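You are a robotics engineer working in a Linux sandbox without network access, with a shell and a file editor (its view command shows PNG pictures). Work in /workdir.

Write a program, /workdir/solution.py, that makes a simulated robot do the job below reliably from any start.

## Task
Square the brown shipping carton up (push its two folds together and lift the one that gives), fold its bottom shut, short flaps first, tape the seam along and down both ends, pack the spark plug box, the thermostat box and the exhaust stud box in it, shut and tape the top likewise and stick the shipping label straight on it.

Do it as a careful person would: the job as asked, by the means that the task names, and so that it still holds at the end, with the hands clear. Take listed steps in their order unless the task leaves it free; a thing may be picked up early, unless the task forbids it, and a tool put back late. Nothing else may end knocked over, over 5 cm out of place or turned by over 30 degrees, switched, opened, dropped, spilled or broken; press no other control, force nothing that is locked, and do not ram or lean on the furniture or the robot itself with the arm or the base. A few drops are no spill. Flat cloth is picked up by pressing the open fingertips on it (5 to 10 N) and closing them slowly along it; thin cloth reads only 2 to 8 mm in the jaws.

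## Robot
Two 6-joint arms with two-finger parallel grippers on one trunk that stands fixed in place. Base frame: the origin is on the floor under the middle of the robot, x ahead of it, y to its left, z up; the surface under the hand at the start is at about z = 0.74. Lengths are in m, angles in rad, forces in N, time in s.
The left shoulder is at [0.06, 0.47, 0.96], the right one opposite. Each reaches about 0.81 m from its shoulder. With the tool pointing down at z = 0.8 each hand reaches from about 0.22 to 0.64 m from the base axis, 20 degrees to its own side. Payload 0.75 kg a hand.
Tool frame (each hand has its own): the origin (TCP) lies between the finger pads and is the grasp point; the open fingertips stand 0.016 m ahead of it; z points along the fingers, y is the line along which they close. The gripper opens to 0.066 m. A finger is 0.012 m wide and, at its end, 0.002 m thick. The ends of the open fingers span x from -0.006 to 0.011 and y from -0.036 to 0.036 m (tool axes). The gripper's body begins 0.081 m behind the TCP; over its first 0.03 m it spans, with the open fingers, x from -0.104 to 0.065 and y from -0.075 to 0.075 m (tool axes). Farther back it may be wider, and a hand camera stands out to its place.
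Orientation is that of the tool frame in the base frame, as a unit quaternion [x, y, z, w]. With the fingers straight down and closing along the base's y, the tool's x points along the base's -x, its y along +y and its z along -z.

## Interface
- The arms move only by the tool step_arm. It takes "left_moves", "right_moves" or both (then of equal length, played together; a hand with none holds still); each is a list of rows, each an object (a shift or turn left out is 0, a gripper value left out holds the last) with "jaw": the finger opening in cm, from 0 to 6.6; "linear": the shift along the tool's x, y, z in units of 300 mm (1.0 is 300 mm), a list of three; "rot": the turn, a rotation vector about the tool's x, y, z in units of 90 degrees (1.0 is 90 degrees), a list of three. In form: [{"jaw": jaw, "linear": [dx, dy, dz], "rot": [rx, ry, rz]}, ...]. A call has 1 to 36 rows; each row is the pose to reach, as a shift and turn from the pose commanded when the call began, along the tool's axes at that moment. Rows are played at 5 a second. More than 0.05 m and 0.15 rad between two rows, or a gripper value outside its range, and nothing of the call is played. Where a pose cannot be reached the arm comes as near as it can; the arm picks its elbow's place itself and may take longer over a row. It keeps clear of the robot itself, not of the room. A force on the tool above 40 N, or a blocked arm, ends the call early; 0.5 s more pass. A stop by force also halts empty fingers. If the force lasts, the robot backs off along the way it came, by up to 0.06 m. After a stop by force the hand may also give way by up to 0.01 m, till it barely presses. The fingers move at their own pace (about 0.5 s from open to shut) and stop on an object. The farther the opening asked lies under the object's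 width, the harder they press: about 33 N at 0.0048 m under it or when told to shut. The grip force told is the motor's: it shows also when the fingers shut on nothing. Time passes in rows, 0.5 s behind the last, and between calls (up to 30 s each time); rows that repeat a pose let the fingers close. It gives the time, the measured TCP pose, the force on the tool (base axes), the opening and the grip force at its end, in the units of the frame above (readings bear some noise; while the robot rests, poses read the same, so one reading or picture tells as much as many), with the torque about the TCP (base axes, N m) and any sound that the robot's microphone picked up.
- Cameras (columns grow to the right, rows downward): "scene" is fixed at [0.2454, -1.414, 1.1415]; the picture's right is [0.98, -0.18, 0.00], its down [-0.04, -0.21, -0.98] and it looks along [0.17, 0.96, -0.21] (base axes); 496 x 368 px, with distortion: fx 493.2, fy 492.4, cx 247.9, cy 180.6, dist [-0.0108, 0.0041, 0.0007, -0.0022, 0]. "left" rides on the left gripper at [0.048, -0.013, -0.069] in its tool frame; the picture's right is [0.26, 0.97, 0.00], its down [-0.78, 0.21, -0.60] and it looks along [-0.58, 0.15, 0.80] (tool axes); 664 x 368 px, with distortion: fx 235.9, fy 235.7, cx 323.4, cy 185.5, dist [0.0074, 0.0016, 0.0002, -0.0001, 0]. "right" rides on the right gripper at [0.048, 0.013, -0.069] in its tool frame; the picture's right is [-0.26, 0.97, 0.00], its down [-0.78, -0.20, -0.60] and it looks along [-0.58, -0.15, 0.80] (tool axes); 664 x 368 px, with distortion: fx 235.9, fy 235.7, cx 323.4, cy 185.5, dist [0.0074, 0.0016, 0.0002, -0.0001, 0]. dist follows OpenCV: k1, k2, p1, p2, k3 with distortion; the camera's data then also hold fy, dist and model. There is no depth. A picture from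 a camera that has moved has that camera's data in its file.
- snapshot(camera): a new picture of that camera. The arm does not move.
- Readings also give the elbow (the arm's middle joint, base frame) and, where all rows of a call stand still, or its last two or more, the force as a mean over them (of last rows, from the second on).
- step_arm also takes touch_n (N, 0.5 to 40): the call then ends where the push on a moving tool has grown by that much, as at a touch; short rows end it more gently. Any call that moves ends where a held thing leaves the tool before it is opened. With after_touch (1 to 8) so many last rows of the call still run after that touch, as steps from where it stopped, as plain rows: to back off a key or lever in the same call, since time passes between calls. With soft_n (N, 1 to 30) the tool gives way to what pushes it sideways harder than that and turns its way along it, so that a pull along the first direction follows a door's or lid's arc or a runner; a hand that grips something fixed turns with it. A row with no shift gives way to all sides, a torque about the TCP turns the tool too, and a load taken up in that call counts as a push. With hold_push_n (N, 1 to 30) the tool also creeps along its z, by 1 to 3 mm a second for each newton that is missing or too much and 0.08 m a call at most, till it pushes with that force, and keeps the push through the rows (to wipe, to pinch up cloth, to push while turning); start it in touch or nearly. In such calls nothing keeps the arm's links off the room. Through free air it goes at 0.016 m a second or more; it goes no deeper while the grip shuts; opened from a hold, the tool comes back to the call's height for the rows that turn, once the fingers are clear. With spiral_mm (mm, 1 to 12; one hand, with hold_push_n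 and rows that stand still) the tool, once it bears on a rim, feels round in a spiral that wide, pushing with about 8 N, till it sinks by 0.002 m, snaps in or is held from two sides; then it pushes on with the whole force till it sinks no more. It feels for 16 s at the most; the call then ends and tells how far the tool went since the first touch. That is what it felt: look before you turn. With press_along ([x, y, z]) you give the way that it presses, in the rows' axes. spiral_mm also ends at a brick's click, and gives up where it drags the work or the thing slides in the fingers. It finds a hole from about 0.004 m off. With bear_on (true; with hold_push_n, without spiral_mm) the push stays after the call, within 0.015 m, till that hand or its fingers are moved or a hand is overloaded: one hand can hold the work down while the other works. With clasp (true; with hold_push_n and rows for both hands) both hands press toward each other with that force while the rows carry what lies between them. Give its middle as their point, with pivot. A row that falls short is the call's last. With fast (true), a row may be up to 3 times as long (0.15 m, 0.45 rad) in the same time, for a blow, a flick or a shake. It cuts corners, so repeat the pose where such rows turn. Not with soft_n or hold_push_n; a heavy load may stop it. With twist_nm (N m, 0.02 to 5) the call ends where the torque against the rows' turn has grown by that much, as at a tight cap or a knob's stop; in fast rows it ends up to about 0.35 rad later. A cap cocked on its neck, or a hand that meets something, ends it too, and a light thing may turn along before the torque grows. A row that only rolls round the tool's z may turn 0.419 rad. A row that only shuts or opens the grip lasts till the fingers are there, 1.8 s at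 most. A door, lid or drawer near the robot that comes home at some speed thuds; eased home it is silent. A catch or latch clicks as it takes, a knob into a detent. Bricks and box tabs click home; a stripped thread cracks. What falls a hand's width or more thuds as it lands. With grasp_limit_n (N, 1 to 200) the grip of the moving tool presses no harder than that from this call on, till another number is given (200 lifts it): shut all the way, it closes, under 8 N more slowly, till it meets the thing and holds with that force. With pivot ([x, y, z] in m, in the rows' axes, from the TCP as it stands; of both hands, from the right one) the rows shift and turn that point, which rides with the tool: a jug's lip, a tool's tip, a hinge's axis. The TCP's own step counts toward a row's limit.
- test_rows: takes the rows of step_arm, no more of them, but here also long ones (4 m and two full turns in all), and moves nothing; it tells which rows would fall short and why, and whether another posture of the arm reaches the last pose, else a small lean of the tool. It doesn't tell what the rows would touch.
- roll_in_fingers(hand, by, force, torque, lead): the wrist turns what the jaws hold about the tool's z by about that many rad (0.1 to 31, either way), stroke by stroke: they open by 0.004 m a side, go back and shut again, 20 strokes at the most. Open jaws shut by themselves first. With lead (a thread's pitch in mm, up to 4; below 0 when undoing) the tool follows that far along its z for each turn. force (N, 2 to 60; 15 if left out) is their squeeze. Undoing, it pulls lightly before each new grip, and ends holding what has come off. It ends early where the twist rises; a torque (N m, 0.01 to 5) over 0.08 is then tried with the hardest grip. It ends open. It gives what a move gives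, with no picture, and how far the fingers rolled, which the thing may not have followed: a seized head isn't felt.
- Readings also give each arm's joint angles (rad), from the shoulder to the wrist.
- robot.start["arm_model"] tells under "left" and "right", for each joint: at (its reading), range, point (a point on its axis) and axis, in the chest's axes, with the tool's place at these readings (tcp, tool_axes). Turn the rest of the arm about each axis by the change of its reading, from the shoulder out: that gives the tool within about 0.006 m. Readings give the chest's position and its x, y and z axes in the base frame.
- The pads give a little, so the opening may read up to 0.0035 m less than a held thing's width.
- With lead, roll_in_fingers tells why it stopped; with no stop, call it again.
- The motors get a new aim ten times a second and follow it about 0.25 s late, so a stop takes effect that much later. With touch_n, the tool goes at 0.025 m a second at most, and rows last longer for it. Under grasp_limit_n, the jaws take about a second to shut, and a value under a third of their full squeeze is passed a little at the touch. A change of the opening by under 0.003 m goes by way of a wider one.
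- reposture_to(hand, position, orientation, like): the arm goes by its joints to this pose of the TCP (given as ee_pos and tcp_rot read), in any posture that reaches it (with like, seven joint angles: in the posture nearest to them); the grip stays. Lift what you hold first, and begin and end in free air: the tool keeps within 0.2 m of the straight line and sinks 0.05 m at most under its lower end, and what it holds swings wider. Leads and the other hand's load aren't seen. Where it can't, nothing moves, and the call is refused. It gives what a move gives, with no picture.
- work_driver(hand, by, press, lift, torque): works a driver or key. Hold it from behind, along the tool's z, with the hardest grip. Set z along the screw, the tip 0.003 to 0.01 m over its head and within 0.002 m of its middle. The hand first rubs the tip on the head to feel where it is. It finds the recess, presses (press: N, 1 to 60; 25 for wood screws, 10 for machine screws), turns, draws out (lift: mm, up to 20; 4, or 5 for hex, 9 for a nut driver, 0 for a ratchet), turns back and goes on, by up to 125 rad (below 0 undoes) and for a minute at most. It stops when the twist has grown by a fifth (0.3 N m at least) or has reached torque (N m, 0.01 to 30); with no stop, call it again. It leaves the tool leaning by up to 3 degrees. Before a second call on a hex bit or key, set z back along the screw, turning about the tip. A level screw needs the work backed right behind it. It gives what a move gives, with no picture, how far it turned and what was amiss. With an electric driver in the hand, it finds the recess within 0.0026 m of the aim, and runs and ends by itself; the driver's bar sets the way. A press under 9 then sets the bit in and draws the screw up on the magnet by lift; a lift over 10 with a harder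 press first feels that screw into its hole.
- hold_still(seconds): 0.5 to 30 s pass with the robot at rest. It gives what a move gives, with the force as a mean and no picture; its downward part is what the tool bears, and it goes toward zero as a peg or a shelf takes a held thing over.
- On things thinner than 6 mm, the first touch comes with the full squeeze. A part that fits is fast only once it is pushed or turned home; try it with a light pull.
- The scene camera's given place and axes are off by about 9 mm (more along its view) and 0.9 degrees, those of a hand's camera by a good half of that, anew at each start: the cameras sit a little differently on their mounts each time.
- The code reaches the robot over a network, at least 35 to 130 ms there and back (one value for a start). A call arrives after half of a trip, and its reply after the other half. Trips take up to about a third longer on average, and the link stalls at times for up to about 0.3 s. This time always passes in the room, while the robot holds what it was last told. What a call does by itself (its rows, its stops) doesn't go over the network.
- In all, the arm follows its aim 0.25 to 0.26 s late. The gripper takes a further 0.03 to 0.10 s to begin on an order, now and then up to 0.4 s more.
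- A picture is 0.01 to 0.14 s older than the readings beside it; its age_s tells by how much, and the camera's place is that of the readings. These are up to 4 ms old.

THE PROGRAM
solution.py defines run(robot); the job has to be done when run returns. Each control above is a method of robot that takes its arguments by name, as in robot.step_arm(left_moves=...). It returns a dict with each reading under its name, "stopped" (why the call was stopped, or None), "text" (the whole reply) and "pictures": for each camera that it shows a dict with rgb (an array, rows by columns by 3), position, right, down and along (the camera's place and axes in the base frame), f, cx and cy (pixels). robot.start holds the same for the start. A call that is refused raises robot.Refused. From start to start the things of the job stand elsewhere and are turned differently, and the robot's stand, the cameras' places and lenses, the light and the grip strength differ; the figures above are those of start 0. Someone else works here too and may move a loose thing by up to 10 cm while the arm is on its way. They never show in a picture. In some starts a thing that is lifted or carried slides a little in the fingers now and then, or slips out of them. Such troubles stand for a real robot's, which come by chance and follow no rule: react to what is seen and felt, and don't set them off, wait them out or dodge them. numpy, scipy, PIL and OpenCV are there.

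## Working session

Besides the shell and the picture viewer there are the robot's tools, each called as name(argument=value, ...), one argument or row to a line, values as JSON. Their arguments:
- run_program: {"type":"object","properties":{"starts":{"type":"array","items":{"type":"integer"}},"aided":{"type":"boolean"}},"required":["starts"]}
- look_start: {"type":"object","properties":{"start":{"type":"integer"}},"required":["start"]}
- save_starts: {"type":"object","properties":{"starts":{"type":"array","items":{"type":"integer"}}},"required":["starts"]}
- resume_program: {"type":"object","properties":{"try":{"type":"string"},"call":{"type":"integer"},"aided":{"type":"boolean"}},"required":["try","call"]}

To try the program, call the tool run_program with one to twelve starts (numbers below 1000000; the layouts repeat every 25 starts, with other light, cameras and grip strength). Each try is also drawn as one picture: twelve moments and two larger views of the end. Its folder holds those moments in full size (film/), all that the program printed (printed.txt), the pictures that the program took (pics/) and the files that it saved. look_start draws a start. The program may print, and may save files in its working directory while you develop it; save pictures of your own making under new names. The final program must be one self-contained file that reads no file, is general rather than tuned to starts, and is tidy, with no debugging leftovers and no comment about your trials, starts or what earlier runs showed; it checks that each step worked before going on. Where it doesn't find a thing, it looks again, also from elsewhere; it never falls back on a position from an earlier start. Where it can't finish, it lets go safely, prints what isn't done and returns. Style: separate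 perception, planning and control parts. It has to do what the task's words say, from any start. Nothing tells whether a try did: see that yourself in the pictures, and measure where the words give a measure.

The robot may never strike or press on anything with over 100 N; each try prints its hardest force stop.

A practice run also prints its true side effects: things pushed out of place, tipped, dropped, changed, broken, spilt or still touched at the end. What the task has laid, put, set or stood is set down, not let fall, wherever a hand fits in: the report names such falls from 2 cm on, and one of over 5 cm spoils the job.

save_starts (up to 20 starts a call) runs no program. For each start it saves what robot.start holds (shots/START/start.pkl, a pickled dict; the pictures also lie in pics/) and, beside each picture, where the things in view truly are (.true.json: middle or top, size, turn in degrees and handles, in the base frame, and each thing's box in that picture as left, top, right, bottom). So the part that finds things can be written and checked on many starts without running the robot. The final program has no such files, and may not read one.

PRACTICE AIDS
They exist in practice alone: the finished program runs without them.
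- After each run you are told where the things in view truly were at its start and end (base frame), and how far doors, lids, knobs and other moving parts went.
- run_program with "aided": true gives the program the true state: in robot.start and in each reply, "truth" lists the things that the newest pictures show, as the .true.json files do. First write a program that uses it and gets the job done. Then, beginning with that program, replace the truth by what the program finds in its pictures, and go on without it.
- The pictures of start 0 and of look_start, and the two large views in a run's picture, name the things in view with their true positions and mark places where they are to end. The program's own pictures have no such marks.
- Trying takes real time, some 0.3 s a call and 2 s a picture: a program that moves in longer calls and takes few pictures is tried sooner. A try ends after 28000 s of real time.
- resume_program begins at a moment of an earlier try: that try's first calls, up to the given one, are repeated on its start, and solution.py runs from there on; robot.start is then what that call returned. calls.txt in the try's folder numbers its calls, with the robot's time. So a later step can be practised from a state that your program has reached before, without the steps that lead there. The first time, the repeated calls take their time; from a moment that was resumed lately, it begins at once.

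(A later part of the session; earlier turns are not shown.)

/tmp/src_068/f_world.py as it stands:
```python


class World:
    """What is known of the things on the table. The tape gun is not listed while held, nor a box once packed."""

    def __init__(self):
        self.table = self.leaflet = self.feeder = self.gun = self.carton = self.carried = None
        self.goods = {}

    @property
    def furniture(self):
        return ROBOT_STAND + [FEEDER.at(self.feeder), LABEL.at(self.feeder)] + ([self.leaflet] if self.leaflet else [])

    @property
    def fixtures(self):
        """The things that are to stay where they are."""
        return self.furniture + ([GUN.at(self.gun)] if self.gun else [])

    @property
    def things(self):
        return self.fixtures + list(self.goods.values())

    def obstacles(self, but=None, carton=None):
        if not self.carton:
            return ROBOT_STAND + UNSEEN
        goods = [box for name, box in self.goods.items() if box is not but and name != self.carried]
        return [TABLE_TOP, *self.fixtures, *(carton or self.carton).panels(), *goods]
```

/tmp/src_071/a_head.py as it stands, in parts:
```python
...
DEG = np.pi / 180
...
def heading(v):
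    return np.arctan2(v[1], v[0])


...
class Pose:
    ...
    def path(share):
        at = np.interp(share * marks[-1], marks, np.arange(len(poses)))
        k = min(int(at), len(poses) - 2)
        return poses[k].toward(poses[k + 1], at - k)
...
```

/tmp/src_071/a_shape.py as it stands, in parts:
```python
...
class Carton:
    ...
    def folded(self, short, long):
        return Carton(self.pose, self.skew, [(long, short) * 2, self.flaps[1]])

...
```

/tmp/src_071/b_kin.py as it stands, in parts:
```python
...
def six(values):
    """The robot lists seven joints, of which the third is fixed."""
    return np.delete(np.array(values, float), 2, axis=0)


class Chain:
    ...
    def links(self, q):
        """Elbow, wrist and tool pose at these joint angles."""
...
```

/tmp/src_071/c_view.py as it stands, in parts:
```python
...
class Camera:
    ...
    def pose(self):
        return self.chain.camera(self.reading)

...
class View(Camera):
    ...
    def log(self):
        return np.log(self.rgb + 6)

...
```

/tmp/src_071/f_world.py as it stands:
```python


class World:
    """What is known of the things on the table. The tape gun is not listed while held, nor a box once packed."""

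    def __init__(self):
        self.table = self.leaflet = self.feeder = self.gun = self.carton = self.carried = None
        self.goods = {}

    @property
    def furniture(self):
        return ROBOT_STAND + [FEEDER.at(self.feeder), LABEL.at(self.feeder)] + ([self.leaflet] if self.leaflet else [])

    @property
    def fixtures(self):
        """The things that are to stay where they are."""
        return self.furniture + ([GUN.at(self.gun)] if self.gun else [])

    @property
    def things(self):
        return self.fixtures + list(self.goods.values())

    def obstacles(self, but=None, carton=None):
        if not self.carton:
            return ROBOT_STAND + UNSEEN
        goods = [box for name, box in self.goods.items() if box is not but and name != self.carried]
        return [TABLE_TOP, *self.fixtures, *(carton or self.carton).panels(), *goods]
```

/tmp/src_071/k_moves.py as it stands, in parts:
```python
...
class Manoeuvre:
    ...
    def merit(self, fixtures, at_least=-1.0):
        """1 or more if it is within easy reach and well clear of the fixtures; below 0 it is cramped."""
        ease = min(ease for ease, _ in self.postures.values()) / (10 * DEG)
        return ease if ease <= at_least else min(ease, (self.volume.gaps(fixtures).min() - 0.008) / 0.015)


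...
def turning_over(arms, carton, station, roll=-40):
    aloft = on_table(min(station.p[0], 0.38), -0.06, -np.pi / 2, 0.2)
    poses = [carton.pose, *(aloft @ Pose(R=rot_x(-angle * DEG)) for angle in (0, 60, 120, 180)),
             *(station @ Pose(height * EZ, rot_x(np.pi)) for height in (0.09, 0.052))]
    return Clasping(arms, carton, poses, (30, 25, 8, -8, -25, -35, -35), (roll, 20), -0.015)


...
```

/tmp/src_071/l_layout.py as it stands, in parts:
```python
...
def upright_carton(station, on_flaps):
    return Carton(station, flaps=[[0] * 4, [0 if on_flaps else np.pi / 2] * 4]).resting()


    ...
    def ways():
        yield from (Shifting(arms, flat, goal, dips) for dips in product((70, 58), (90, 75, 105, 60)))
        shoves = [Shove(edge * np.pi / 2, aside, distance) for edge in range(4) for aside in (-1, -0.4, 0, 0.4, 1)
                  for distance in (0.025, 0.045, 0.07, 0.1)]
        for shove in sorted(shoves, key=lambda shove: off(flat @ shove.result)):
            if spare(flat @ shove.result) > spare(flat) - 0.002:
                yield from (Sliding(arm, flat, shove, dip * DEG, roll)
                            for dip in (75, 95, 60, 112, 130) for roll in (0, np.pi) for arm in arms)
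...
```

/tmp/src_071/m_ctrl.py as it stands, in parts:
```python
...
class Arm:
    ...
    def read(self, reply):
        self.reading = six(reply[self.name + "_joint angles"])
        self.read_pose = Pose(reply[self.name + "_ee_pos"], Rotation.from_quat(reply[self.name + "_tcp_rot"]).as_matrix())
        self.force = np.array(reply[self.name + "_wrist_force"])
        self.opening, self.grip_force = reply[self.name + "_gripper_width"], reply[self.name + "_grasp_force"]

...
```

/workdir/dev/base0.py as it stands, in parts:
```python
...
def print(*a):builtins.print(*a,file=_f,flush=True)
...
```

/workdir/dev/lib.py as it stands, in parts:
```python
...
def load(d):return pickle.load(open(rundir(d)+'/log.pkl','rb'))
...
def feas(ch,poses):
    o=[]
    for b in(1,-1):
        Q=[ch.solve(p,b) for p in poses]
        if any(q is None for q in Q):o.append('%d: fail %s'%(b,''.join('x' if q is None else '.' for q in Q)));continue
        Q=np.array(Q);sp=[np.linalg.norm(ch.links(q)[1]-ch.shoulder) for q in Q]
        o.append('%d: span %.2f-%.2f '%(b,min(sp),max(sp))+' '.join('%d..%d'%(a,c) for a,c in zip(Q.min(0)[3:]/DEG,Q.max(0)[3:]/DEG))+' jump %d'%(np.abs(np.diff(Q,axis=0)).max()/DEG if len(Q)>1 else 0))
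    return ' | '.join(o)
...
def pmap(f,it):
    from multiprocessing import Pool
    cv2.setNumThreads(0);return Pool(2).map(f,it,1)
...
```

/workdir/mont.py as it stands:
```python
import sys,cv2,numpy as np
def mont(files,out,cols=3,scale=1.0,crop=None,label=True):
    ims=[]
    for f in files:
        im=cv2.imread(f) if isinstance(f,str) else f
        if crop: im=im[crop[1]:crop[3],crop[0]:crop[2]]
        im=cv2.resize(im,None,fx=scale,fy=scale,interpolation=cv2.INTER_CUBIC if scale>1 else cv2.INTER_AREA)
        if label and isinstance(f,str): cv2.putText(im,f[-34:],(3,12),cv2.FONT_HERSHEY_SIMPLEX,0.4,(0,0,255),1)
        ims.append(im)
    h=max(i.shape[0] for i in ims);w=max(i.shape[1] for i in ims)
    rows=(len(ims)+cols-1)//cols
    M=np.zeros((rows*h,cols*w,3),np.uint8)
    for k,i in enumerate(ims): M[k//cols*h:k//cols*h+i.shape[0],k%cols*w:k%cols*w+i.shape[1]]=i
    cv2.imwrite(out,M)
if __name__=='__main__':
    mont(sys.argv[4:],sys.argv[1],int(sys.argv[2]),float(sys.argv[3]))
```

```bash
cd /workdir; sed -n 1,133p src/l_layout.py; for d in runs/071*; do echo $d $(grep -o "st (.*" $d/out.txt | head -1); awk '/CHECKPOINT 12/,/holding/' $d/out.txt | grep -E "clasped|borne" | head -2 | cut -c1-130; done
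```

```text
# =============================================================================
# Planning: where on the table to work
# =============================================================================

def appraise(make, fixtures, at_least):
    """The least merit of the manoeuvres that a function yields, and those; it gives up below at_least."""
    merit, manoeuvres = 1.0, []
    try:
        for manoeuvre in make():
            manoeuvres.append(manoeuvre)
            merit = min(merit, manoeuvre.merit(fixtures, at_least))
            if merit <= at_least:
                break
    except Failure:
        merit = -np.inf
    return merit, manoeuvres


def choose(options, fixtures, what):
    """Of options, each a cost and a function that yields manoeuvres, the manoeuvres with the best merit less cost."""
    best, chosen = -2.5, None
    for cost, make in sorted(options, key=lambda option: option[0]):
        if 1 - cost > best:
            merit, manoeuvres = appraise(make, fixtures, best + cost)
            if merit - cost > best:
                best, chosen = merit - cost, manoeuvres
    if not chosen:
        raise Failure(f"there is no room or reach for {what}")
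    return chosen


def upright_carton(station, on_flaps):
    return Carton(station, flaps=[[0] * 4, [0 if on_flaps else np.pi / 2] * 4]).resting()


def stations(table, ideal, xs, ys, yaws):
    """Places for the carton on the table, each with a cost for being off the ideal and for a corner that overhangs."""
    for place in product(xs, ys, vec(*yaws) * DEG):
        overhang = table.distance(Block(on_table(*place), (LENGTH + 0.02, WIDTH + 0.02, 0)).corners).max()
        if overhang < 0.04:
            yield np.linalg.norm((place - ideal) * (4, 4, 1.2)) + 12 * overhang, on_table(*place)


def plan_taping_station(arms, table, fixtures):
    def work(station):
        for on_flaps in (False, True):
            carton = upright_carton(station, on_flaps).folded(np.pi / 2, np.pi / 2)
            taping = Taping(arms, carton)
            yield from (taping, taping.steadying, carrying(arms, carton, station))
    places = stations(table, vec(0.36, -0.17, -59 * DEG), np.arange(0.34, 0.45, 0.02), np.arange(-0.2, -0.15, 0.015), (-56, -59, -62, -65))
    manoeuvres = choose([(cost, partial(work, station)) for cost, station in places], fixtures, "taping")
    return station_of(manoeuvres[0].cartons[0]), manoeuvres


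def plan_folding_station(arms, table, fixtures, taping_station):
    def work(station):
        low, tall = upright_carton(station, False), upright_carton(station, True)
        yield LongFolding(arms, low.folded(np.pi / 2, Splaying.REST))
        yield Splaying(arms, low)
        yield ShortFolding(arms, low)
        yield ShortFolding(arms, Carton(tall.pose, SPRUNG_BACK))
        yield LongFolding(arms, tall.folded(np.pi / 2, 0))
        yield carrying(arms, low.folded(np.pi / 2, 0), taping_station)
        yield turning_over(arms, upright_carton(taping_station, True).folded(np.pi / 2, np.pi / 2), station)
    places = stations(table, vec(0.36, 0, -75 * DEG), np.arange(0.3, 0.45, 0.015), np.arange(-0.1, 0.05, 0.02), (-91, -83, -75, -67, -59))
    manoeuvres = choose([(cost, partial(work, station)) for cost, station in places], fixtures, "folding")
    return station_of(manoeuvres[0].carton), manoeuvres


def station_of(carton):
    return on_table(*carton.pose.p[:2], carton.pose.yaw)


def plan_standing(arms, fixtures, carton, station):
    """A Standing that ends at the station or, where that is cramped, short of it."""
    def work(arm, goal, slant, camera_up):
        yield Standing(arm, carton, goal, slant * DEG, camera_up)
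    goals = [(0, station)] + [(5 * short, on_table(*(station.p - short * EY)[:2], carton.pose.yaw)) for short in (0.04, 0.08)]
    grips = ((30, False), (20, False), (10, False), (42, False), (42, True), (30, True), (20, True))
    options = [(0.005 * abs(slant - 30) + cost, partial(work, arm, goal, slant, camera_up))
               for arm in arms for cost, goal in goals for slant, camera_up in grips]
    return choose(options, fixtures, "standing the carton up")[0]


def erecting(arms, fixtures, flat, station):
    """The manoeuvres that take the carton from where it lies flat to its station."""
    yield Squaring(arms, flat)
    yield plan_standing(arms, fixtures, Squaring.result(flat), station)


def plan_squaring_station(arms, table, fixtures, station):
    places = stations(table, vec(0.37, -0.18, -90 * DEG), (0.32, 0.335, *np.arange(0.35, 0.46, 0.02)), (-0.22, -0.2, -0.18, -0.16), (-96, -90, -84, -76))
    manoeuvres = choose([(cost, partial(erecting, arms, fixtures, flat, station)) for cost, flat in places], fixtures, "squaring")
    return manoeuvres[0].flat, manoeuvres


def plan_sliding(arms, world, flat, goal):
    """A Shifting that takes the flat carton to the goal; where the hands cannot do that, a Sliding toward it."""
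    def off(pose):
        return np.linalg.norm([*(pose.p - goal.p), 0.2 * wrap(pose.yaw - goal.yaw)])

    def spare(pose):
        sheet = Block(pose, (2 * FLAT_HALF, 2 * (LONG_CREASE + FLAP), 0.002)).spheres
        return min(0.012, sheet.gaps(world.fixtures[len(ROBOT_STAND):]).min()) - world.table.distance(pose.p - 0.06 * EX)

    def ways():
        yield from (Shifting(arms, flat, goal, dips) for dips in product((70, 58), (90, 75, 105, 60)))
        shoves = [Shove(edge * np.pi / 2, aside, distance) for edge in range(4) for aside in (-1, -0.4, 0, 0.4, 1)
                  for distance in (0.025, 0.045, 0.07, 0.1)]
        for shove in sorted(shoves, key=lambda shove: off(flat @ shove.result)):
            if spare(flat @ shove.result) > spare(flat) - 0.002:
                yield from (Sliding(arm, flat, shove, dip * DEG, roll)
                            for dip in (75, 95, 60, 112, 130) for roll in (0, np.pi) for arm in arms)
    for way in ways():
        if way.merit(world.fixtures, 0.1) > 0.1:
            return way
    raise Failure("the flat carton cannot be brought within reach")


def slidings(arms, world, flat, goal):
    """The room that it takes to bring the flat carton to the goal, as manoeuvres."""
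    for _ in range(4):
        way = plan_sliding(arms, world, flat, goal)
        swept = Manoeuvre(way.ways, way.jaws)
        swept.cartons = [lying_carton(flat.toward(way.goal, share), 2 * DEG) for share in (0.5, 1)]
        yield swept
        flat = way.goal
        if flat is goal:
            break


runs/071_start43 st (370,-180,740 -96) (360,0,740 -75) (380,-185,740 -62)
[414 763s] clasped -0.0067 (366,-3,792 -74) t0 sk93 fl 48,90,45,91 l lag 2,-6,5 F -10,17,8 r lag -6,8,1 F -12,-18,5
[415 768s] borne (393,-177,792 -64) t0 sk93 fl 48,90,45,91 l lag 7,-6,12 F -10,19,9 r lag -4,6,-2 F -13,-7,4
runs/071_start45 st (350,-180,740 -96) (360,0,740 -75) (360,-185,740 -62)
[510 1015s] clasped -0.0068 (351,-2,792 -74) t0 sk92 fl 48,90,36,88 l lag -1,-6,2 F -13,26,15 r lag -5,9,0 F -9,-19,9
[511 1020s] borne (359,-188,793 -62) t0 sk92 fl 48,90,36,88 l lag 0,-5,4 F -11,29,12 r lag -3,12,2 F -9,-14,2
runs/071_start46 st (335,-160,740 -90) (360,0,740 -75) (360,-170,740 -59)
[408 790s] clasped -0.0065 (371,-4,792 -76) t0 sk92 fl 48,88,46,90 l lag -1,-6,-1 F -16,26,17 r lag -4,9,1 F -8,-18,10
[409 794s] borne (360,-173,792 -60) t0 sk92 fl 48,88,46,90 l lag 1,-3,3 F -10,27,12 r lag -4,13,3 F -8,-9,3
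runs/071_start47 st (390,-180,740 -90) (375,0,740 -67) (380,-185,740 -62)
[443 826s] clasped -0.0066 (386,-3,792 -66) t0 sk92 fl 47,89,43,91 l lag -2,-5,1 F -13,20,13 r lag -4,11,-1 F -5,-14,-3
[444 830s] borne (381,-187,793 -63) t0 sk92 fl 47,89,43,91 l lag -2,-5,4 F -9,23,9 r lag -3,12,1 F 23,-5,-14
runs/071_start48 st (350,-160,740 -90) (360,0,740 -75) (360,-170,740 -59)
[415 819s] clasped -0.0071 (368,5,792 -77) t0 sk92 fl 48,91,40,91 l lag 1,-7,5 F -14,17,6 r lag -5,8,3 F -9,-15,5
[416 824s] borne (382,-157,792 -61) t0 sk92 fl 48,91,40,91 l lag 5,-4,7 F -12,22,7 r lag -5,8,3 F -8,-8,3
runs/071_start49 st (390,-180,740 -90) (390,20,740 -67) (400,-170,740 -62)
[481 927s] clasped -0.0069 (395,15,792 -66) t0 sk93 fl 48,91,45,89 l lag 0,-4,-1 F -16,23,14 r lag -8,11,0 F 5,-10,4
[482 931s] borne (402,-174,792 -64) t0 sk93 fl 48,91,45,89 l lag -1,-3,0 F -12,23,11 r lag -4,13,3 F 23,-6,-12
runs/071_start52 st (390,-180,740 -90) (360,20,740 -75) (380,-185,740 -62)
[404 825s] clasped -0.0073 (366,15,792 -77) t0 sk93 fl 48,91,45,89 l lag -1,-7,1 F -15,23,14 r lag -2,9,1 F -13,-19,10
[405 830s] borne (383,-189,792 -64) t0 sk93 fl 48,91,45,89 l lag -3,-6,3 F -10,26,13 r lag -2,13,3 F -12,-10,2
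runs/071_start54 st (350,-180,740 -96) (360,40,740 -75) (360,-170,740 -59)
[420 817s] clasped -0.0069 (373,35,792 -75) t0 sk92 fl 48,88,41,90 l lag -1,-6,-1 F -15,24,17 r lag -6,9,1 F -14,-22,12
[421 822s] borne (361,-178,792 -59) t0 sk92 fl 48,88,41,90 l lag 2,-3,3 F -12,28,12 r lag -6,13,3 F -10,-12,5
runs/071_start57 st (350,-180,740 -96) (360,0,740 -75) (360,-170,740 -59)
[399 777s] clasped -0.0069 (371,-2,792 -76) t0 sk92 fl 48,88,41,90 l lag 0,-7,1 F -15,27,18 r lag -4,9,0 F -14,-20,12
[400 781s] borne (359,-173,792 -60) t0 sk92 fl 48,88,41,90 l lag 0,-4,2 F -9,28,14 r lag -4,12,2 F -11,-10,5
runs/071_start62 st (390,-180,740 -90) (375,0,740 -67) (360,-170,740 -59)
[411 795s] clasped -0.0069 (385,-4,792 -66) t0 sk92 fl 49,90,42,90 l lag 1,-3,-1 F -18,24,16 r lag -7,9,-4 F 13,-6,-4
[412 799s] borne (362,-175,792 -60) t0 sk92 fl 49,90,42,90 l lag 1,-3,1 F -11,28,11 r lag -8,10,-2 F 23,-4,-9
runs/071_start63 st (370,-180,740 -96) (360,0,740 -75) (380,-185,740 -62)
[415 822s] clasped -0.005 (365,-4,792 -73) t0 sk92 fl 48,90,46,90 l lag 1,-5,4 F -12,17,7 r lag -4,8,2 F -11,-14,4
[416 826s] borne (395,-179,792 -64) t0 sk92 fl 48,90,46,90 l lag 1,-4,5 F -11,20,8 r lag -4,8,1 F -12,-6,4
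runs/071_start65 st (320,-200,740 -90) (360,0,740 -75) (360,-170,740 -59)
[488 955s] clasped -0.005 (370,-3,792 -77) t0 sk93 fl 48,90,44,90 l lag -3,-7,1 F -13,23,13 r lag -4,8,0 F -18,-19,12
[489 960s] borne (358,-172,792 -60) t0 sk93 fl 48,90,44,90 l lag -2,-5,3 F -9,25,11 r lag -3,9,2 F -14,-10,4
```

```bash
cd /workdir; cat dev/lib.py | head -60; cat > /tmp/c1.py <<'E'
exec(open('/workdir/dev/lib.py').read())
for d,ns in (('071_start48',(415,416,425,426,436,437)),('071_start43',(414,415)),('071_start63',(415,416)),('071_start57',(399,400))):
    L=pickle.load(open('runs/%s/log.pkl'%d,'rb'));print(d)
    for e in L:
        if e['n'] in ns:
            s=e['state'];o=[]
            for h in('left','right'):
                R=Rotation.from_quat(s[h+'_tcp_rot']).as_matrix();o+=[np.round(np.array(s[h+'_ee_pos'])*1e3).astype(int),'az %d dip %d yz %.2f'%(heading(R[:,2])/DEG,-np.arcsin(R[2,2])/DEG,R[2,1]),'w%.1f'%(s[h+'_gripper_width']*1e3)]
            print(e['n'],*o)
E
OMP_NUM_THREADS=1 python3 /tmp/c1.py; ls runs/071_start48/pics | sed -n '95,110p' | tr '\n' ' '
```

```text
import pickle,glob,sys,os,time
sys.path.insert(0,'/workdir')
from mont import mont
exec(compile(''.join(open(f).read() for f in sorted(glob.glob('/workdir/src/*.py'))),'/workdir/solution.py','exec'))
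np.set_printoptions(precision=4,suppress=True,linewidth=220)
def note(*a):print(*a)
START=pickle.load(open('/workdir/shots/0/start.pkl','rb'))
CH={h:Chain(h,START) for h in('left','right')};LC,RC=CH['left'],CH['right']
def rundir(d):return sorted(glob.glob(f'/workdir/runs/{d}*'))[0] if not os.path.isdir(f'/workdir/runs/{d}') else f'/workdir/runs/{d}'
def load(d):return pickle.load(open(rundir(d)+'/log.pkl','rb'))
def truth(r):return {x['name'].replace('brown shipping ','').replace('carton ',''):x for x in r.get('truth',[])}
class Fixed:
    white=None;name='scene'
    def __init__(s,p):
        U,_,V=np.linalg.svd(np.c_[p['right'],p['down'],p['along']]);s.P=Pose(p['position'],U@V);s.white=vec(0.03,-.15)
    def camera(s,r,e=None):return s.P
def views(d,scene=False):
    L=load(d);ch={h:Chain(h,START) for h in CH};o=[];T={}
    for h in ch:ch[h].errors=np.r_[L[-1]['errors'][h],0,0,0][:15];ch[h].white=L[-1]['white'][h]
    for e in L:
        T={**T,**{k:dict(x,n=e['n']) for k,x in truth(e['r']).items()}}
        for h,p in e['r']['pictures'].items():
            if h=='scene' and not scene:continue
            v=View(p,Fixed(p),None) if h=='scene' else View(p,ch[h],six(e['state'][h+'_joint angles']))
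            v.n=e['n'];v.T=T;v.state=e['state'];v.raw=p['rgb'];v.chains=ch;o.append(v)
    return o
def img(v,s=1,g=.8):return cv2.resize((255*(v.raw[...,::-1]/255.)**g).astype(np.uint8),None,fx=s,fy=s,interpolation=cv2.INTER_CUBIC)
def draw(im,v,P,col=(0,0,255),closed=True,pose=None):
    s=im.shape[1]/v.size[0];cv2.polylines(im,[np.round(np.clip((v.project(P,pose)+.5)*s-.5,-1e4,1e4)*16).astype(np.int32)],closed,col,1,cv2.LINE_AA,4)
def drawblock(im,v,b,col=(0,0,255)):
    c=b.corners
    for f in([0,1,3,2],[4,5,7,6],[0,1,5,4],[2,3,7,6]):draw(im,v,c[f],col)
exec(open('/workdir/dev/truth.py').read())
def feas(ch,poses):
    o=[]
    for b in(1,-1):
        Q=[ch.solve(p,b) for p in poses]
        if any(q is None for q in Q):o.append('%d: fail %s'%(b,''.join('x' if q is None else '.' for q in Q)));continue
        Q=np.array(Q);sp=[np.linalg.norm(ch.links(q)[1]-ch.shoulder) for q in Q]
        o.append('%d: span %.2f-%.2f '%(b,min(sp),max(sp))+' '.join('%d..%d'%(a,c) for a,c in zip(Q.min(0)[3:]/DEG,Q.max(0)[3:]/DEG))+' jump %d'%(np.abs(np.diff(Q,axis=0)).max()/DEG if len(Q)>1 else 0))
    return ' | '.join(o)
def steps(d):
    T={}
    for e in load(d):
        T={**T,**{k:dict(x,n=e['n']) for k,x in truth(e['r']).items()}};e['T']=T
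        e['tool']={h:CH[h].tool(six(e['state'][h+'_joint angles'])+e['errors'][h][:6])+np.r_[e['errors'][h],0,0,0][12:15] for h in CH}
        yield e
def crop(v,P,half=.1,size=330,blocks=(),pts=()):
    c=v.project(P);z=v.pose.local(P)[2];s=size/2/(half*v.focal[0]/z);M=np.float32([[s,0,size/2-s*c[0]],[0,s,size/2-s*c[1]]])
    im=cv2.warpAffine(img(v,1,.7),M,(size,size),flags=cv2.INTER_CUBIC)
    f=lambda X:np.round(np.clip(v.project(X)*s+M[:,2],-3e3,3e3)*16).astype(np.int32)
    for b in blocks:
        for k in([0,1,3,2],[4,5,7,6],[0,1,5,4],[2,3,7,6]):cv2.polylines(im,[f(b.corners[k])],True,(0,255,0),1,cv2.LINE_AA,4)
    for p in pts:cv2.polylines(im,[cv2.convexHull(f(p))],True,(255,0,0),1,cv2.LINE_AA,4)
    return im
def views43(s,true=False):
    V=views('043_start%d'%s);TR={(s,h):x for s,h,x,q in pickle.load(open('/tmp/cal2.pkl','rb'))}
    for c,e in zip(V[0].chains.values(),pickle.load(open('/tmp/cal3.pkl','rb'))[s]):c.errors=TR[s,c.name] if true else e
    return V
def perr(P,Q,per=2*np.pi):return None if P is None else '%d,%d,%.1f'%(*((P.p-Q.p)[:2]*1e3).round(),wrap(P.yaw-Q.yaw,per)/DEG)
071_start48
415 [346 129 793] az -116 dip 33 yz -0.75 w60.0 [ 408 -115  798] az 123 dip 47 yz 0.33 w59.8
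416 [299 -60 793] az -99 dip 33 yz -0.74 w60.0 [ 429 -275  799] az 140 dip 48 yz 0.33 w59.8
425 [322 -50 788] az -100 dip 34 yz -0.74 w60.0 [ 450 -265  804] az 140 dip 48 yz 0.32 w59.8
426 [299 -64 790] az -98 dip 33 yz -0.74 w60.0 [ 431 -277  806] az 141 dip 48 yz 0.33 w59.8
436 [324 -51 787] az -100 dip 34 yz -0.74 w60.0 [ 449 -268  804] az 140 dip 48 yz 0.32 w59.8
437 [299 -63 787] az -99 dip 34 yz -0.74 w59.8 [ 431 -276  805] az 141 dip 49 yz 0.32 w59.8
071_start43
414 [337 120 799] az -92 dip 47 yz -0.35 w59.8 [ 407 -120  796] az 130 dip 48 yz 0.28 w59.8
415 [323 -75 796] az -82 dip 47 yz -0.35 w59.8 [ 441 -294  803] az 142 dip 48 yz 0.30 w59.8
071_start63
415 [333 121 799] az -90 dip 47 yz -0.31 w59.7 [ 410 -121  801] az 130 dip 45 yz 0.32 w60.0
416 [330 -71 803] az -81 dip 46 yz -0.32 w59.7 [ 445 -295  804] az 139 dip 46 yz 0.31 w60.0
071_start57
399 [325 116 808] az -87 dip 24 yz -0.34 w59.9 [ 410 -126  800] az 115 dip 27 yz 0.32 w60.3
400 [284 -68 810] az -70 dip 25 yz -0.33 w60.1 [ 430 -281  799] az 131 dip 29 yz 0.31 w59.6
220_right.json 220_right.png 225_left.json 225_left.png 238_left.json 238_left.png 239_right.json 239_right.png 241_right.json 241_right.png 246_right.json 246_right.png 257_left.json 257_left.png 262_left.json 262_left.png 
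```

```bash
cd /workdir; awk '/CHECKPOINT 5/,/CHECKPOINT 6/' runs/071_start49/out.txt | cut -c1-140; grep -E "^\[32[0-8] " runs/071_start49/out.txt | cut -c1-140;  cat > /tmp/c2.py <<'E'
exec(open('/workdir/dev/lib.py').read())
import types
class _U(pickle.Unpickler):
    def persistent_load(s,i): return None if i=='spy' else globals()[i[2:]]
def ck(d,k): return _U(open('/workdir/runs/%s/ck_%d.pkl'%(d,k),'rb')).load()[0]
J=ck('071_start49',5);W=J.world
for C in (W.carton,upright_carton(J.taping_station,True).folded(np.pi/2,np.pi/2)):
  print(C.pose.p,C.pose.yaw/DEG,C.skew/DEG)
  for roll in range(0,-81,-10):
    m=turning_over(J.arms,C,J.folding_station,roll)
    print(roll,round(m.merit(W.things,-9),2),[feas(a.chain,m.ways[a]) for a in J.arms[:1+(roll==0)]])
E
OMP_NUM_THREADS=1 python3 /tmp/c2.py; cat src/b_kin.py | sed -n 40,91p
```

```text
[329 667s] CHECKPOINT 5 666.6
[329 667s] TROUBLE Failure('there is no room or reach for turning over') choose:1770<plan_turning:1886<turn_over:2746<guarded:3220
[334 673s] carton (413,-180,866 -54) t0 sk88 fl 90,91,90,90 err 3,0,-0.1 sk 0 fl 0,-1,0,0 mm 0.020
[334 673s] TROUBLE Failure('there is no room or reach for turning over') choose:1770<plan_turning:1886<turn_over:2746<guarded:3220
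[339 681s] carton (413,-180,866 -54) t0 sk88 fl 90,91,90,90 err 4,0,0.1 sk 0 fl 0,-1,0,0 mm 0.021
[339 681s] TROUBLE Failure('there is no room or reach for turning over') choose:1770<plan_turning:1886<turn_over:2746<guarded:3220
[344 689s] carton (413,-180,866 -54) t0 sk88 fl 90,91,90,90 err 3,-1,-0.0 sk 0 fl 0,-1,0,0 mm 0.022
[351 702s] clasped -0.0067 (416,-187,866 -54) t0 sk88 fl 90,91,90,90 l lag 2,0,-1 F -14,26,8 r lag -6,13,-2 F 32,-8,-5
[352 707s] borne (383,-62,935 -91) t2 sk87 fl 90,91,90,90 l lag -6,-6,1 F -13,18,3 r lag -3,10,7 F 14,-11,-6
[354 718s] borne (395,15,828 -66) t2 sk93 fl 0,0,1,0 l lag 0,-1,2 F -1,8,4 r lag -11,13,0 F -16,-17,2
[355 721s] borne (396,16,793 -66) t0 sk93 fl 0,0,1,0 l lag 1,-1,1 F -13,17,10 r lag -12,11,-3 F -15,-21,9
[359 730s] carton (394,19,793 -66) t0 sk93 fl 0,0,1,0 err -1,2,1.2 sk 1 fl 0,-1,0,2 mm 0.032
[359 730s] DONE turn the carton over cpu 12 11:02:33
[360 732s] CHECKPOINT 6 732.0
[322 657s] gun err -3,-4,-1.0
[325 661s] carton (413,-180,866 -54) t0 sk88 fl 90,91,90,90 err 3,0,-0.1 sk 0 fl 0,-1,0,0 mm 0.022
[328 665s] TAPE [0.063 0.063]
[328 665s] DONE tape the seam of the bottom cpu 10 11:00:03
[ 0.4162 -0.1809  0.867 ] -54.010595092332274 87.65441316217937
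0 -inf ['1: span 0.25-0.44 -151..144 14..75 -122..156 jump 278 | -1: fail ........x', '1: fail x........ | -1: fail xx..x....']
-10 -inf ['1: fail xx....... | -1: span 0.26-0.44 -96..0 -76..-13 -150..157 jump 265']
-20 -inf ['1: span 0.27-0.44 81..156 17..78 -138..83 jump 93 | -1: fail ....x....']
-30 -inf ['1: span 0.29-0.44 80..143 23..79 -118..92 jump 91 | -1: fail ....x....']
-40 -inf ['1: span 0.30-0.45 80..137 29..80 -106..101 jump 88 | -1: fail ....x....']
-50 -inf ['1: span 0.31-0.46 80..134 36..81 -96..109 jump 85 | -1: span 0.31-0.46 -99..-45 -81..-36 -156..142 jump 299']
-60 -inf ['1: span 0.32-0.47 82..133 43..82 -89..116 jump 82 | -1: span 0.32-0.47 -97..-46 -82..-43 -145..151 jump 296']
-70 -inf ['1: span 0.34-0.47 84..134 50..83 -82..124 jump 78 | -1: span 0.34-0.47 -95..-45 -83..-50 -134..160 jump 294']
-80 -inf ['1: span 0.35-0.48 86..135 56..87 -75..131 jump 75 | -1: fail ...x.....']
[ 0.4   -0.17   0.867] -62.0 90.0
0 -inf ['1: fail xx....... | -1: span 0.26-0.42 -93..-4 -72..-15 -165..148 jump 266', '1: span 0.30-0.54 46..105 69..107 -112..84 jump 85 | -1: fail xx..x....']
-10 0.49 ['1: span 0.27-0.42 83..151 17..74 -145..73 jump 93 | -1: span 0.27-0.42 -96..-28 -74..-17 -148..160 jump 266']
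-20 0.77 ['1: span 0.28-0.43 81..136 22..75 -124..83 jump 92 | -1: fail ....x....']
-30 0.77 ['1: span 0.29-0.43 80..128 28..76 -109..93 jump 89 | -1: fail ....x....']
-40 0.77 ['1: span 0.31-0.44 80..124 35..78 -99..101 jump 87 | -1: span 0.31-0.44 -99..-55 -78..-35 -165..134 jump 299']
-50 0.77 ['1: span 0.32-0.45 81..123 41..79 -91..110 jump 83 | -1: span 0.32-0.45 -98..-56 -79..-41 -153..143 jump 296']
-60 0.77 ['1: span 0.33-0.46 83..123 48..80 -84..117 jump 80 | -1: span 0.33-0.46 -96..-56 -80..-48 -142..151 jump 294']
-70 0.77 ['1: span 0.34-0.46 85..124 54..81 -77..125 jump 77 | -1: span 0.34-0.46 -94..-55 -81..-54 -131..160 jump 292']
-80 0.29 ['1: span 0.36-0.47 88..126 60..85 -71..132 jump 73 | -1: fail ...x.....']
        return m @ elbow + s, m @ wrist + s, Pose(m @ (wrist + R[:, 2] * HAND) + s, m @ R @ m)

    def tool(self, q):
        return self.links(q)[2]

    def solve(self, pose, bend=1):
        """Joint angles for a tool pose with the wrist bent this way (1 or -1), or None."""
        R = self.mirror @ pose.R @ self.mirror
        w = self.mirror @ (pose.p - self.shoulder - self.errors[12:]) - R[:, 2] * HAND
        out, upper = np.hypot(w[0], w[1]), np.linalg.norm(UPPER_ARM)
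        span = np.hypot(out, w[2])
        if not 0.1 < span < upper + FOREARM - 0.004:
            return None
        rise = np.arctan2(w[2], out) + np.arccos((upper**2 + span**2 - FOREARM**2) / (2 * upper * span))
        dip = np.arctan2(upper * np.sin(rise) - w[2], out - upper * np.cos(rise))
        lean = np.arctan2(UPPER_ARM[2], UPPER_ARM[0]) - rise
        W = (rot_z(heading(w)) @ rot_y(dip)).T @ R @ rot_y(-np.pi / 2)
        q = vec(heading(w), lean, dip + np.pi / 2 - lean, np.arctan2(bend * W[1, 0], -bend * W[2, 0]),
                bend * np.arccos(np.clip(W[0, 0], -1, 1)), np.arctan2(bend * W[0, 1], bend * W[0, 2]))
        return q if (q > self.low).all() and (q < self.high).all() else None

    def stretched_by(self, pose):
        """Whether the elbow is so straight at this tool pose that its friction reads like a collision."""
        return np.linalg.norm(pose(-HAND * EZ) - self.shoulder) > 0.575

    def ease(self, poses, bend):
        """How far the arm stays from a stretched elbow, a straight wrist and its limits on a way through poses."""
        way = [self.solve(pose, bend) for pose in poses]
        if len(poses) > 1 and all(q is not None for q in way):
            way += [self.solve(a.toward(b, 0.5), bend) for a, b in zip(poses, poses[1:])]
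            way[::2], way[1::2] = way[:len(poses)], way[len(poses):]
        if any(q is None for q in way) or np.abs(np.diff(way, axis=0)).max(initial=0) > 1.3:
            return -np.inf
        way = np.array(way)
        spare = np.minimum(way - self.low, self.high - way)
        spare[:, 3::2] *= np.minimum(1, np.abs(way[:, 4:5]))  # the straighter the wrist, the faster its two rolls turn
        return min(way[:, 2].min() - 55 * DEG, np.abs(way[:, 4]).min() - 8 * DEG, spare.min())

    def best_bend(self, poses, present=1):
        """The ease of a way through poses, and the wrist's bend that gives it."""
        kept, other = self.ease(poses, present), self.ease(poses, -present)
        return (kept, present) if kept > min(other, 8 * DEG) - 3 * DEG else (other, -present)

    def mount(self, errors=None):
        e = self.errors if errors is None else errors
        nominal = CAMERA_MOUNT[self.name]
        return Pose(nominal.p + e[6:9], rot(e[9:12]) @ nominal.R)

    def camera(self, reading, errors=None):
        e = self.errors if errors is None else errors
        return self.tool(reading + e[:6]) @ self.mount(e) + (e - self.errors)[12:]
```

```bash
cd /workdir; cat > dev/fw.py <<'E'
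import re,sys,glob,os,pickle
for d in sorted(sum([glob.glob('/workdir/runs/%s*'%a) for a in sys.argv[1:]],[])):
    if not os.path.exists(d+'/gf.txt'):
        L=pickle.load(open(d+'/log.pkl','rb'));g=[e['state']['right_grasp_force'] for e in L if .021<e['state']['right_gripper_width']<.023]
        open(d+'/gf.txt','w').write('%.1f'%sorted(g)[len(g)//2] if g else '0')
    print('==',os.path.basename(d),open(d+'/gf.txt').read());o=[];a=[]
    for l in open(d+'/out.txt'):
        m=re.match(r'\[(\d+) \d+s\] roll ([-\d,]+) (OLD)? ?K ([-\d,]+) (OLD)? ?true ([-\d,]+) read ([-\d,]+) lean ([-\d,]+) F ([-\d,]+) w([\d.]+) ?(.*)',l)
        if m:
            st=m[2].split(',');h=m[11].replace('rip','r').replace('snap','S').replace(', ','')
            if st[1:3]==['-3','15']:a.append(h or '-')
            if st[2]=='62':o.append('[%s]off%s'%(m[1],m[6]))
            if st[2]=='69':o.append('%s L%s w%s K%s %s'%(m[6].split(',',1)[1],m[8].split(',')[0],m[10][1:],m[4].split(',')[0],h))
        elif 'out of reach' in l and o and o[-1]!='!': o.append('!')
        elif 'TAPE' in l:
            print('A',*a,'|',' | '.join(o),'=>',l.split('TAPE')[1].strip());o=[];a=[]
E
python3 dev/fw.py 071
```

```text
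== 071_start43 27.9
A rr | [214]off-137,4,-16 | -8,-42 L67 w2.4 K2 r | -7,-67 L65 w3.1 K2  | [217]off-152,4,-24 | -1,-40 L62 w3.1 K2  | -4,-72 L62 w3.5 K2 r => [0.063 0.06 ]
A rr | [507]off-134,7,-14 | -3,-50 L66 w3.1 K2 r | -3,-67 L64 w3.8 K2 Sr => [0.072 0.072]
== 071_start45 28.0
A r rrr | [252]off-135,4,-17 | -12,-52 L66 w2.4 K-2 Sr | -12,-74 L65 w2.8 K-2  | [255]off-152,-1,-27 | -7,-44 L64 w2.8 K-1 r | -7,-78 L63 w3.1 K-1 r => [0.063 -0.033]
A rr | [331]off-132,3,-11 | 4,-32 L74 w2.1 K6 r | 7,-50 L74 w2.1 K10 r => [0.063 0.063]
A rr | [569]off-128,0,-17 | -5,-52 L66 w3.1 K-1 r | -12,-69 L64 w3.4 K-1 Sr => [0.072 0.072]
== 071_start46 21.0
A rr | [249]off-133,4,-19 | -6,-67 L65 w4.3 K-2  | -2,-64 L63 w4.6 K-2  | [252]off-154,8,-37 | 6,-40 L61 w5.2 K-2 r | 8,-73 L61 w5.8 K-2 r => [0.063 0.063]
A Srrr | [460]off-127,2,-20 | -8,-61 L66 w4.0 K-1 SrSr | -6,-70 L63 w4.9 K-1  => [0.072 -0.033]
A Srr | [525]off-126,5,-14 | 1,-31 L76 w2.5 K8 r | ! | -3,-40 L75 w2.5 K9  | ! | -6,-42 L75 w2.5 K9  | ! | -6,-45 L74 w2.5 K9  | [533]off-142,7,-10 | 6,-37 L75 w2.5 K13  | ! | 3,-40 L75 w2.5 K13  | ! | 1,-43 L74 w2.5 K13  | ! | 0,-45 L74 w2.5 K13  | [541]off-144,-6,-21 | -7,-14 L73 w2.5 K13 r | ! | -11,-41 L74 w2.5 K21  | ! | -11,-43 L74 w2.5 K21  | ! | -14,-45 L73 w2.5 K21  => [0.072 0.072]
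== 071_start47 33.0
A rr | [274]off-137,5,-18 | -8,-45 L68 w2.9 K0 r | -9,-60 L67 w3.1 K0  => [0.066 0.063]
A r Srr | [508]off-124,0,-11 | 1,-23 L73 w2.2 K9  | 4,-38 L74 w2.2 K10 r | 7,-48 L73 w2.2 K10 r => [0.072 0.072]
== 071_start48 32.1
A rr | [255]off-137,5,-21 | -4,-46 L67 w2.3 K-1 r | -11,-70 L65 w2.8 K-1  | [258]off-149,4,-24 | -5,-48 L62 w3.1 K-1 r | -3,-77 L62 w3.5 K-1  => [0.063 0.063]
A rrr | [593]off-135,-2,-21 | -4,-42 L69 w2.1 K0 r | ! | -11,-58 L68 w2.3 K0  | ! | -19,-62 L67 w2.3 K0  => [0.072 0.072]
== 071_start49 24.0
A rr | [230]off-131,4,-14 | -13,-55 L68 w3.1 K0 r | -13,-71 L67 w3.5 K0  => [0.063 0.042]
A rr | [303]off-128,5,-15 | 0,-29 L76 w2.0 K9 r | 5,-47 L75 w2.0 K13 r | 7,-56 L76 w2.0 K13  => [0.063 0.063]
A Srrrr | [534]off-127,0,-17 | 1,-27 L74 w2.0 K5 r | 5,-42 L75 w2.0 K9  | 14,-44 L74 w2.0 K9 r | ! | 15,-49 L73 w2.0 K9  => [0.072 0.072]
== 071_start52 31.0
A rr | [228]off-133,6,-15 | 3,-31 L72 w1.8 K7 r | 8,-55 L70 w2.0 K10 r | 8,-66 L70 w2.1 K10  => [0.063 0.063]
A SrSrrrr | [460]off-133,5,-18 | -3,-48 L67 w2.7 K-1 r | -9,-66 L65 w3.1 K-1 Sr => [0.072 0.072]
== 071_start54 31.0
A rr | [264]off-132,4,-15 | 2,-26 L73 w1.8 K8 r | 7,-45 L73 w1.8 K12 r | 10,-53 L73 w1.8 K12  => [0.066 0.06 ]
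A rrr | [476]off-137,7,-18 | 9,-43 L68 w2.4 K3 r | 11,-58 L67 w2.7 K3 rSr => [0.072 0.072]
== 071_start57 33.0
A rr | [244]off-133,10,-19 | 6,-57 L65 w3.0 K-1 r | 6,-52 L63 w3.1 K-1  | 5,-76 L64 w3.5 K-1  => [0.063 0.06 ]
A rr | [454]off-130,2,-14 | -2,-23 L73 w2.1 K4 r | 2,-43 L73 w2.1 K6 r | 6,-49 L72 w2.1 K7 r => [0.072 0.072]
== 071_start62 33.0
A rr | [255]off-137,3,-19 | 3,-37 L69 w2.0 K2 r | 1,-60 L67 w2.6 K3 r => [0.063 0.063]
A rrr | [469]off-131,2,-16 | 0,-36 L68 w2.3 K2 r | ! | 2,-51 L67 w2.6 K2  | ! | 1,-56 L67 w2.6 K2  => [0.072 0.072]
== 071_start63 33.0
A rr | [257]off-138,3,-21 | 1,-44 L68 w2.5 K0 r | 0,-66 L66 w2.8 K0 r => [0.06 0.063]
A Srr | [493]off-120,0,0 | 4,0 L78 w2.5 K11  | -33,-54 L66 w1.9 K15  | [496]off-154,-31,-4 | -35,-38 L67 w1.9 K15  | ! | -35,-46 L67 w1.9 K15  | ! | -35,-47 L66 w1.9 K15  | ! | -34,-49 L66 w1.9 K15  | [504]off-138,-48,-2 | -47,-35 L63 w1.9 K15 S | -52,-52 L62 w1.9 K15  => [0.072 -0.003]
A Srr | [580]off-125,-7,-21 | -8,-29 L71 w1.6 K3 r | -3,-44 L73 w1.6 K11 r | 2,-55 L72 w1.6 K11  | ! | 4,-55 L72 w1.6 K11  => [0.072 0.072]
== 071_start65 29.0
A rrr | [265]off-138,-1,-22 | -14,-46 L66 w2.5 K-1 r | -16,-68 L65 w3.0 K-1  => [0.063 0.042]
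A rr | [335]off-137,4,-18 | -6,-51 L67 w2.7 K-2 r | -12,-68 L66 w3.0 K-2  => [0.063 0.063]
A Srr | [546]off-131,2,-12 | 3,-23 L74 w2.2 K7 r | 2,-39 L74 w2.2 K9 r | ! | 4,-45 L74 w2.2 K9  | ! | 6,-49 L73 w2.2 K9  => [0.072 0.072]
```

```bash
cd /workdir; grep -n "ROBOT_STAND" -A4 src/f_world.py src/a_shape.py | head -24; cat > /tmp/c3.py <<'E'
exec(open('/workdir/dev/lib.py').read())
def f(d):
    L=pickle.load(open(d+'/log.pkl','rb'));o=[];low=None
    for e in L:
        if e['kind']!='step_arm':continue
        q=e['aim']['right']-e['errors']['right'][:6];r=six(e['state']['right_joint angles'])
        if r[0]<80*DEG:continue
        el,w,T=RC.links(r);s='[%d] wrist %s q %s'%(e['n'],np.round(w*1e3).astype(int),np.round(r/DEG).astype(int))
        if any('right hand out' in k for k in e['r']):o.append('SHORT '+s)
        elif low is None or w[2]<low[0]:low=(w[2],s)
    return d[-7:]+' low '+low[1]+''.join('\n   '+x for x in o[:2])
print(*pmap(f,sorted(glob.glob('runs/071*'))),sep='\n')
E
OMP_NUM_THREADS=1 python3 /tmp/c3.py; sed -n 1,20p src/b_kin.py
```

```text
src/f_world.py:12:        return ROBOT_STAND + [FEEDER.at(self.feeder), LABEL.at(self.feeder)] + ([self.leaflet] if self.leaflet else [])
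src/f_world.py-13-
src/f_world.py-14-    @property
src/f_world.py-15-    def fixtures(self):
src/f_world.py-16-        """The things that are to stay where they are."""
--
src/f_world.py:25:            return ROBOT_STAND + UNSEEN
src/f_world.py-26-        goods = [box for name, box in self.goods.items() if box is not but and name != self.carried]
src/f_world.py-27-        return [TABLE_TOP, *self.fixtures, *(carton or self.carton).panels(), *goods]
start43 low [509] wrist [ 67  85 927] q [  89   59   58  -80   87 -144]
start45 low [571] wrist [ 31  83 934] q [  93   58   59  -78   90 -138]
start46 low [534] wrist [ 25  62 936] q [  94   53   68  -76   84 -139]
   SHORT [527] wrist [ 24  76 940] q [  94   56   62  -74   87 -143]
   SHORT [529] wrist [ 24  76 937] q [  94   56   62  -73   86 -142]
start47 low [511] wrist [ 76 104 940] q [  88   62   48  -70   94 -146]
start48 low [594] wrist [ 33  69 948] q [ 93  53  65 103 -87  43]
   SHORT [595] wrist [ 33  67 935] q [ 93  54  66 102 -87  44]
   SHORT [597] wrist [ 33  67 937] q [ 93  54  66 104 -87  44]
start49 low [537] wrist [ 85  96 932] q [  87   61   53  -76   84 -144]
   SHORT [538] wrist [ 85  93 933] q [  87   60   54  -77   83 -143]
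start52 low [462] wrist [ 57  85 932] q [  90   58   58  -82   87 -138]
start54 low [478] wrist [  4  62 930] q [  96   54   67  -83   88 -138]
start57 low [457] wrist [ 30  88 938] q [  93   59   56  -73   90 -143]
start62 low [470] wrist [ 24  67 950] q [  94   53   66  -76   87 -136]
   SHORT [471] wrist [ 26  65 937] q [  94   54   67  -77   86 -135]
   SHORT [473] wrist [ 26  64 933] q [  94   54   67  -77   86 -133]
start63 low [495] wrist [100  95 929] q [  86   62   52  -73   90 -147]
   SHORT [498] wrist [ 94  95 931] q [  87   61   53  -74   91 -146]
   SHORT [500] wrist [ 95  94 932] q [  86   61   53  -73   90 -147]
start65 low [548] wrist [ 44  85 942] q [  92   57   58  -71   92 -141]
   SHORT [549] wrist [ 48  88 935] q [  91   59   57  -71   92 -140]
   SHORT [551] wrist [ 48  88 937] q [  91   59   57  -70   92 -140]

# =============================================================================
# Kinematics
# =============================================================================

UPPER_ARM, FOREARM, HAND = vec(0.0596, 0, 0.3), 0.3, 0.2
JOINT_MARGIN = 0.13
FINGERTIP = vec(0.003, 0, 0.016)
JAW_OPEN = 0.066
CAMERA_MOUNT = {"left": Pose((0.048, -0.013, -0.0695), rot((-0.5439, -0.418, 1.264))),
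                "right": Pose((0.048, 0.013, -0.0703), rot((-0.448, -0.5821, 1.7595)))}


def six(values):
    """The robot lists seven joints, of which the third is fixed."""
    return np.delete(np.array(values, float), 2, axis=0)


class Chain:
    """One arm's geometry, with the errors of its six joint readings, of its camera's mount and of its foot."""
```

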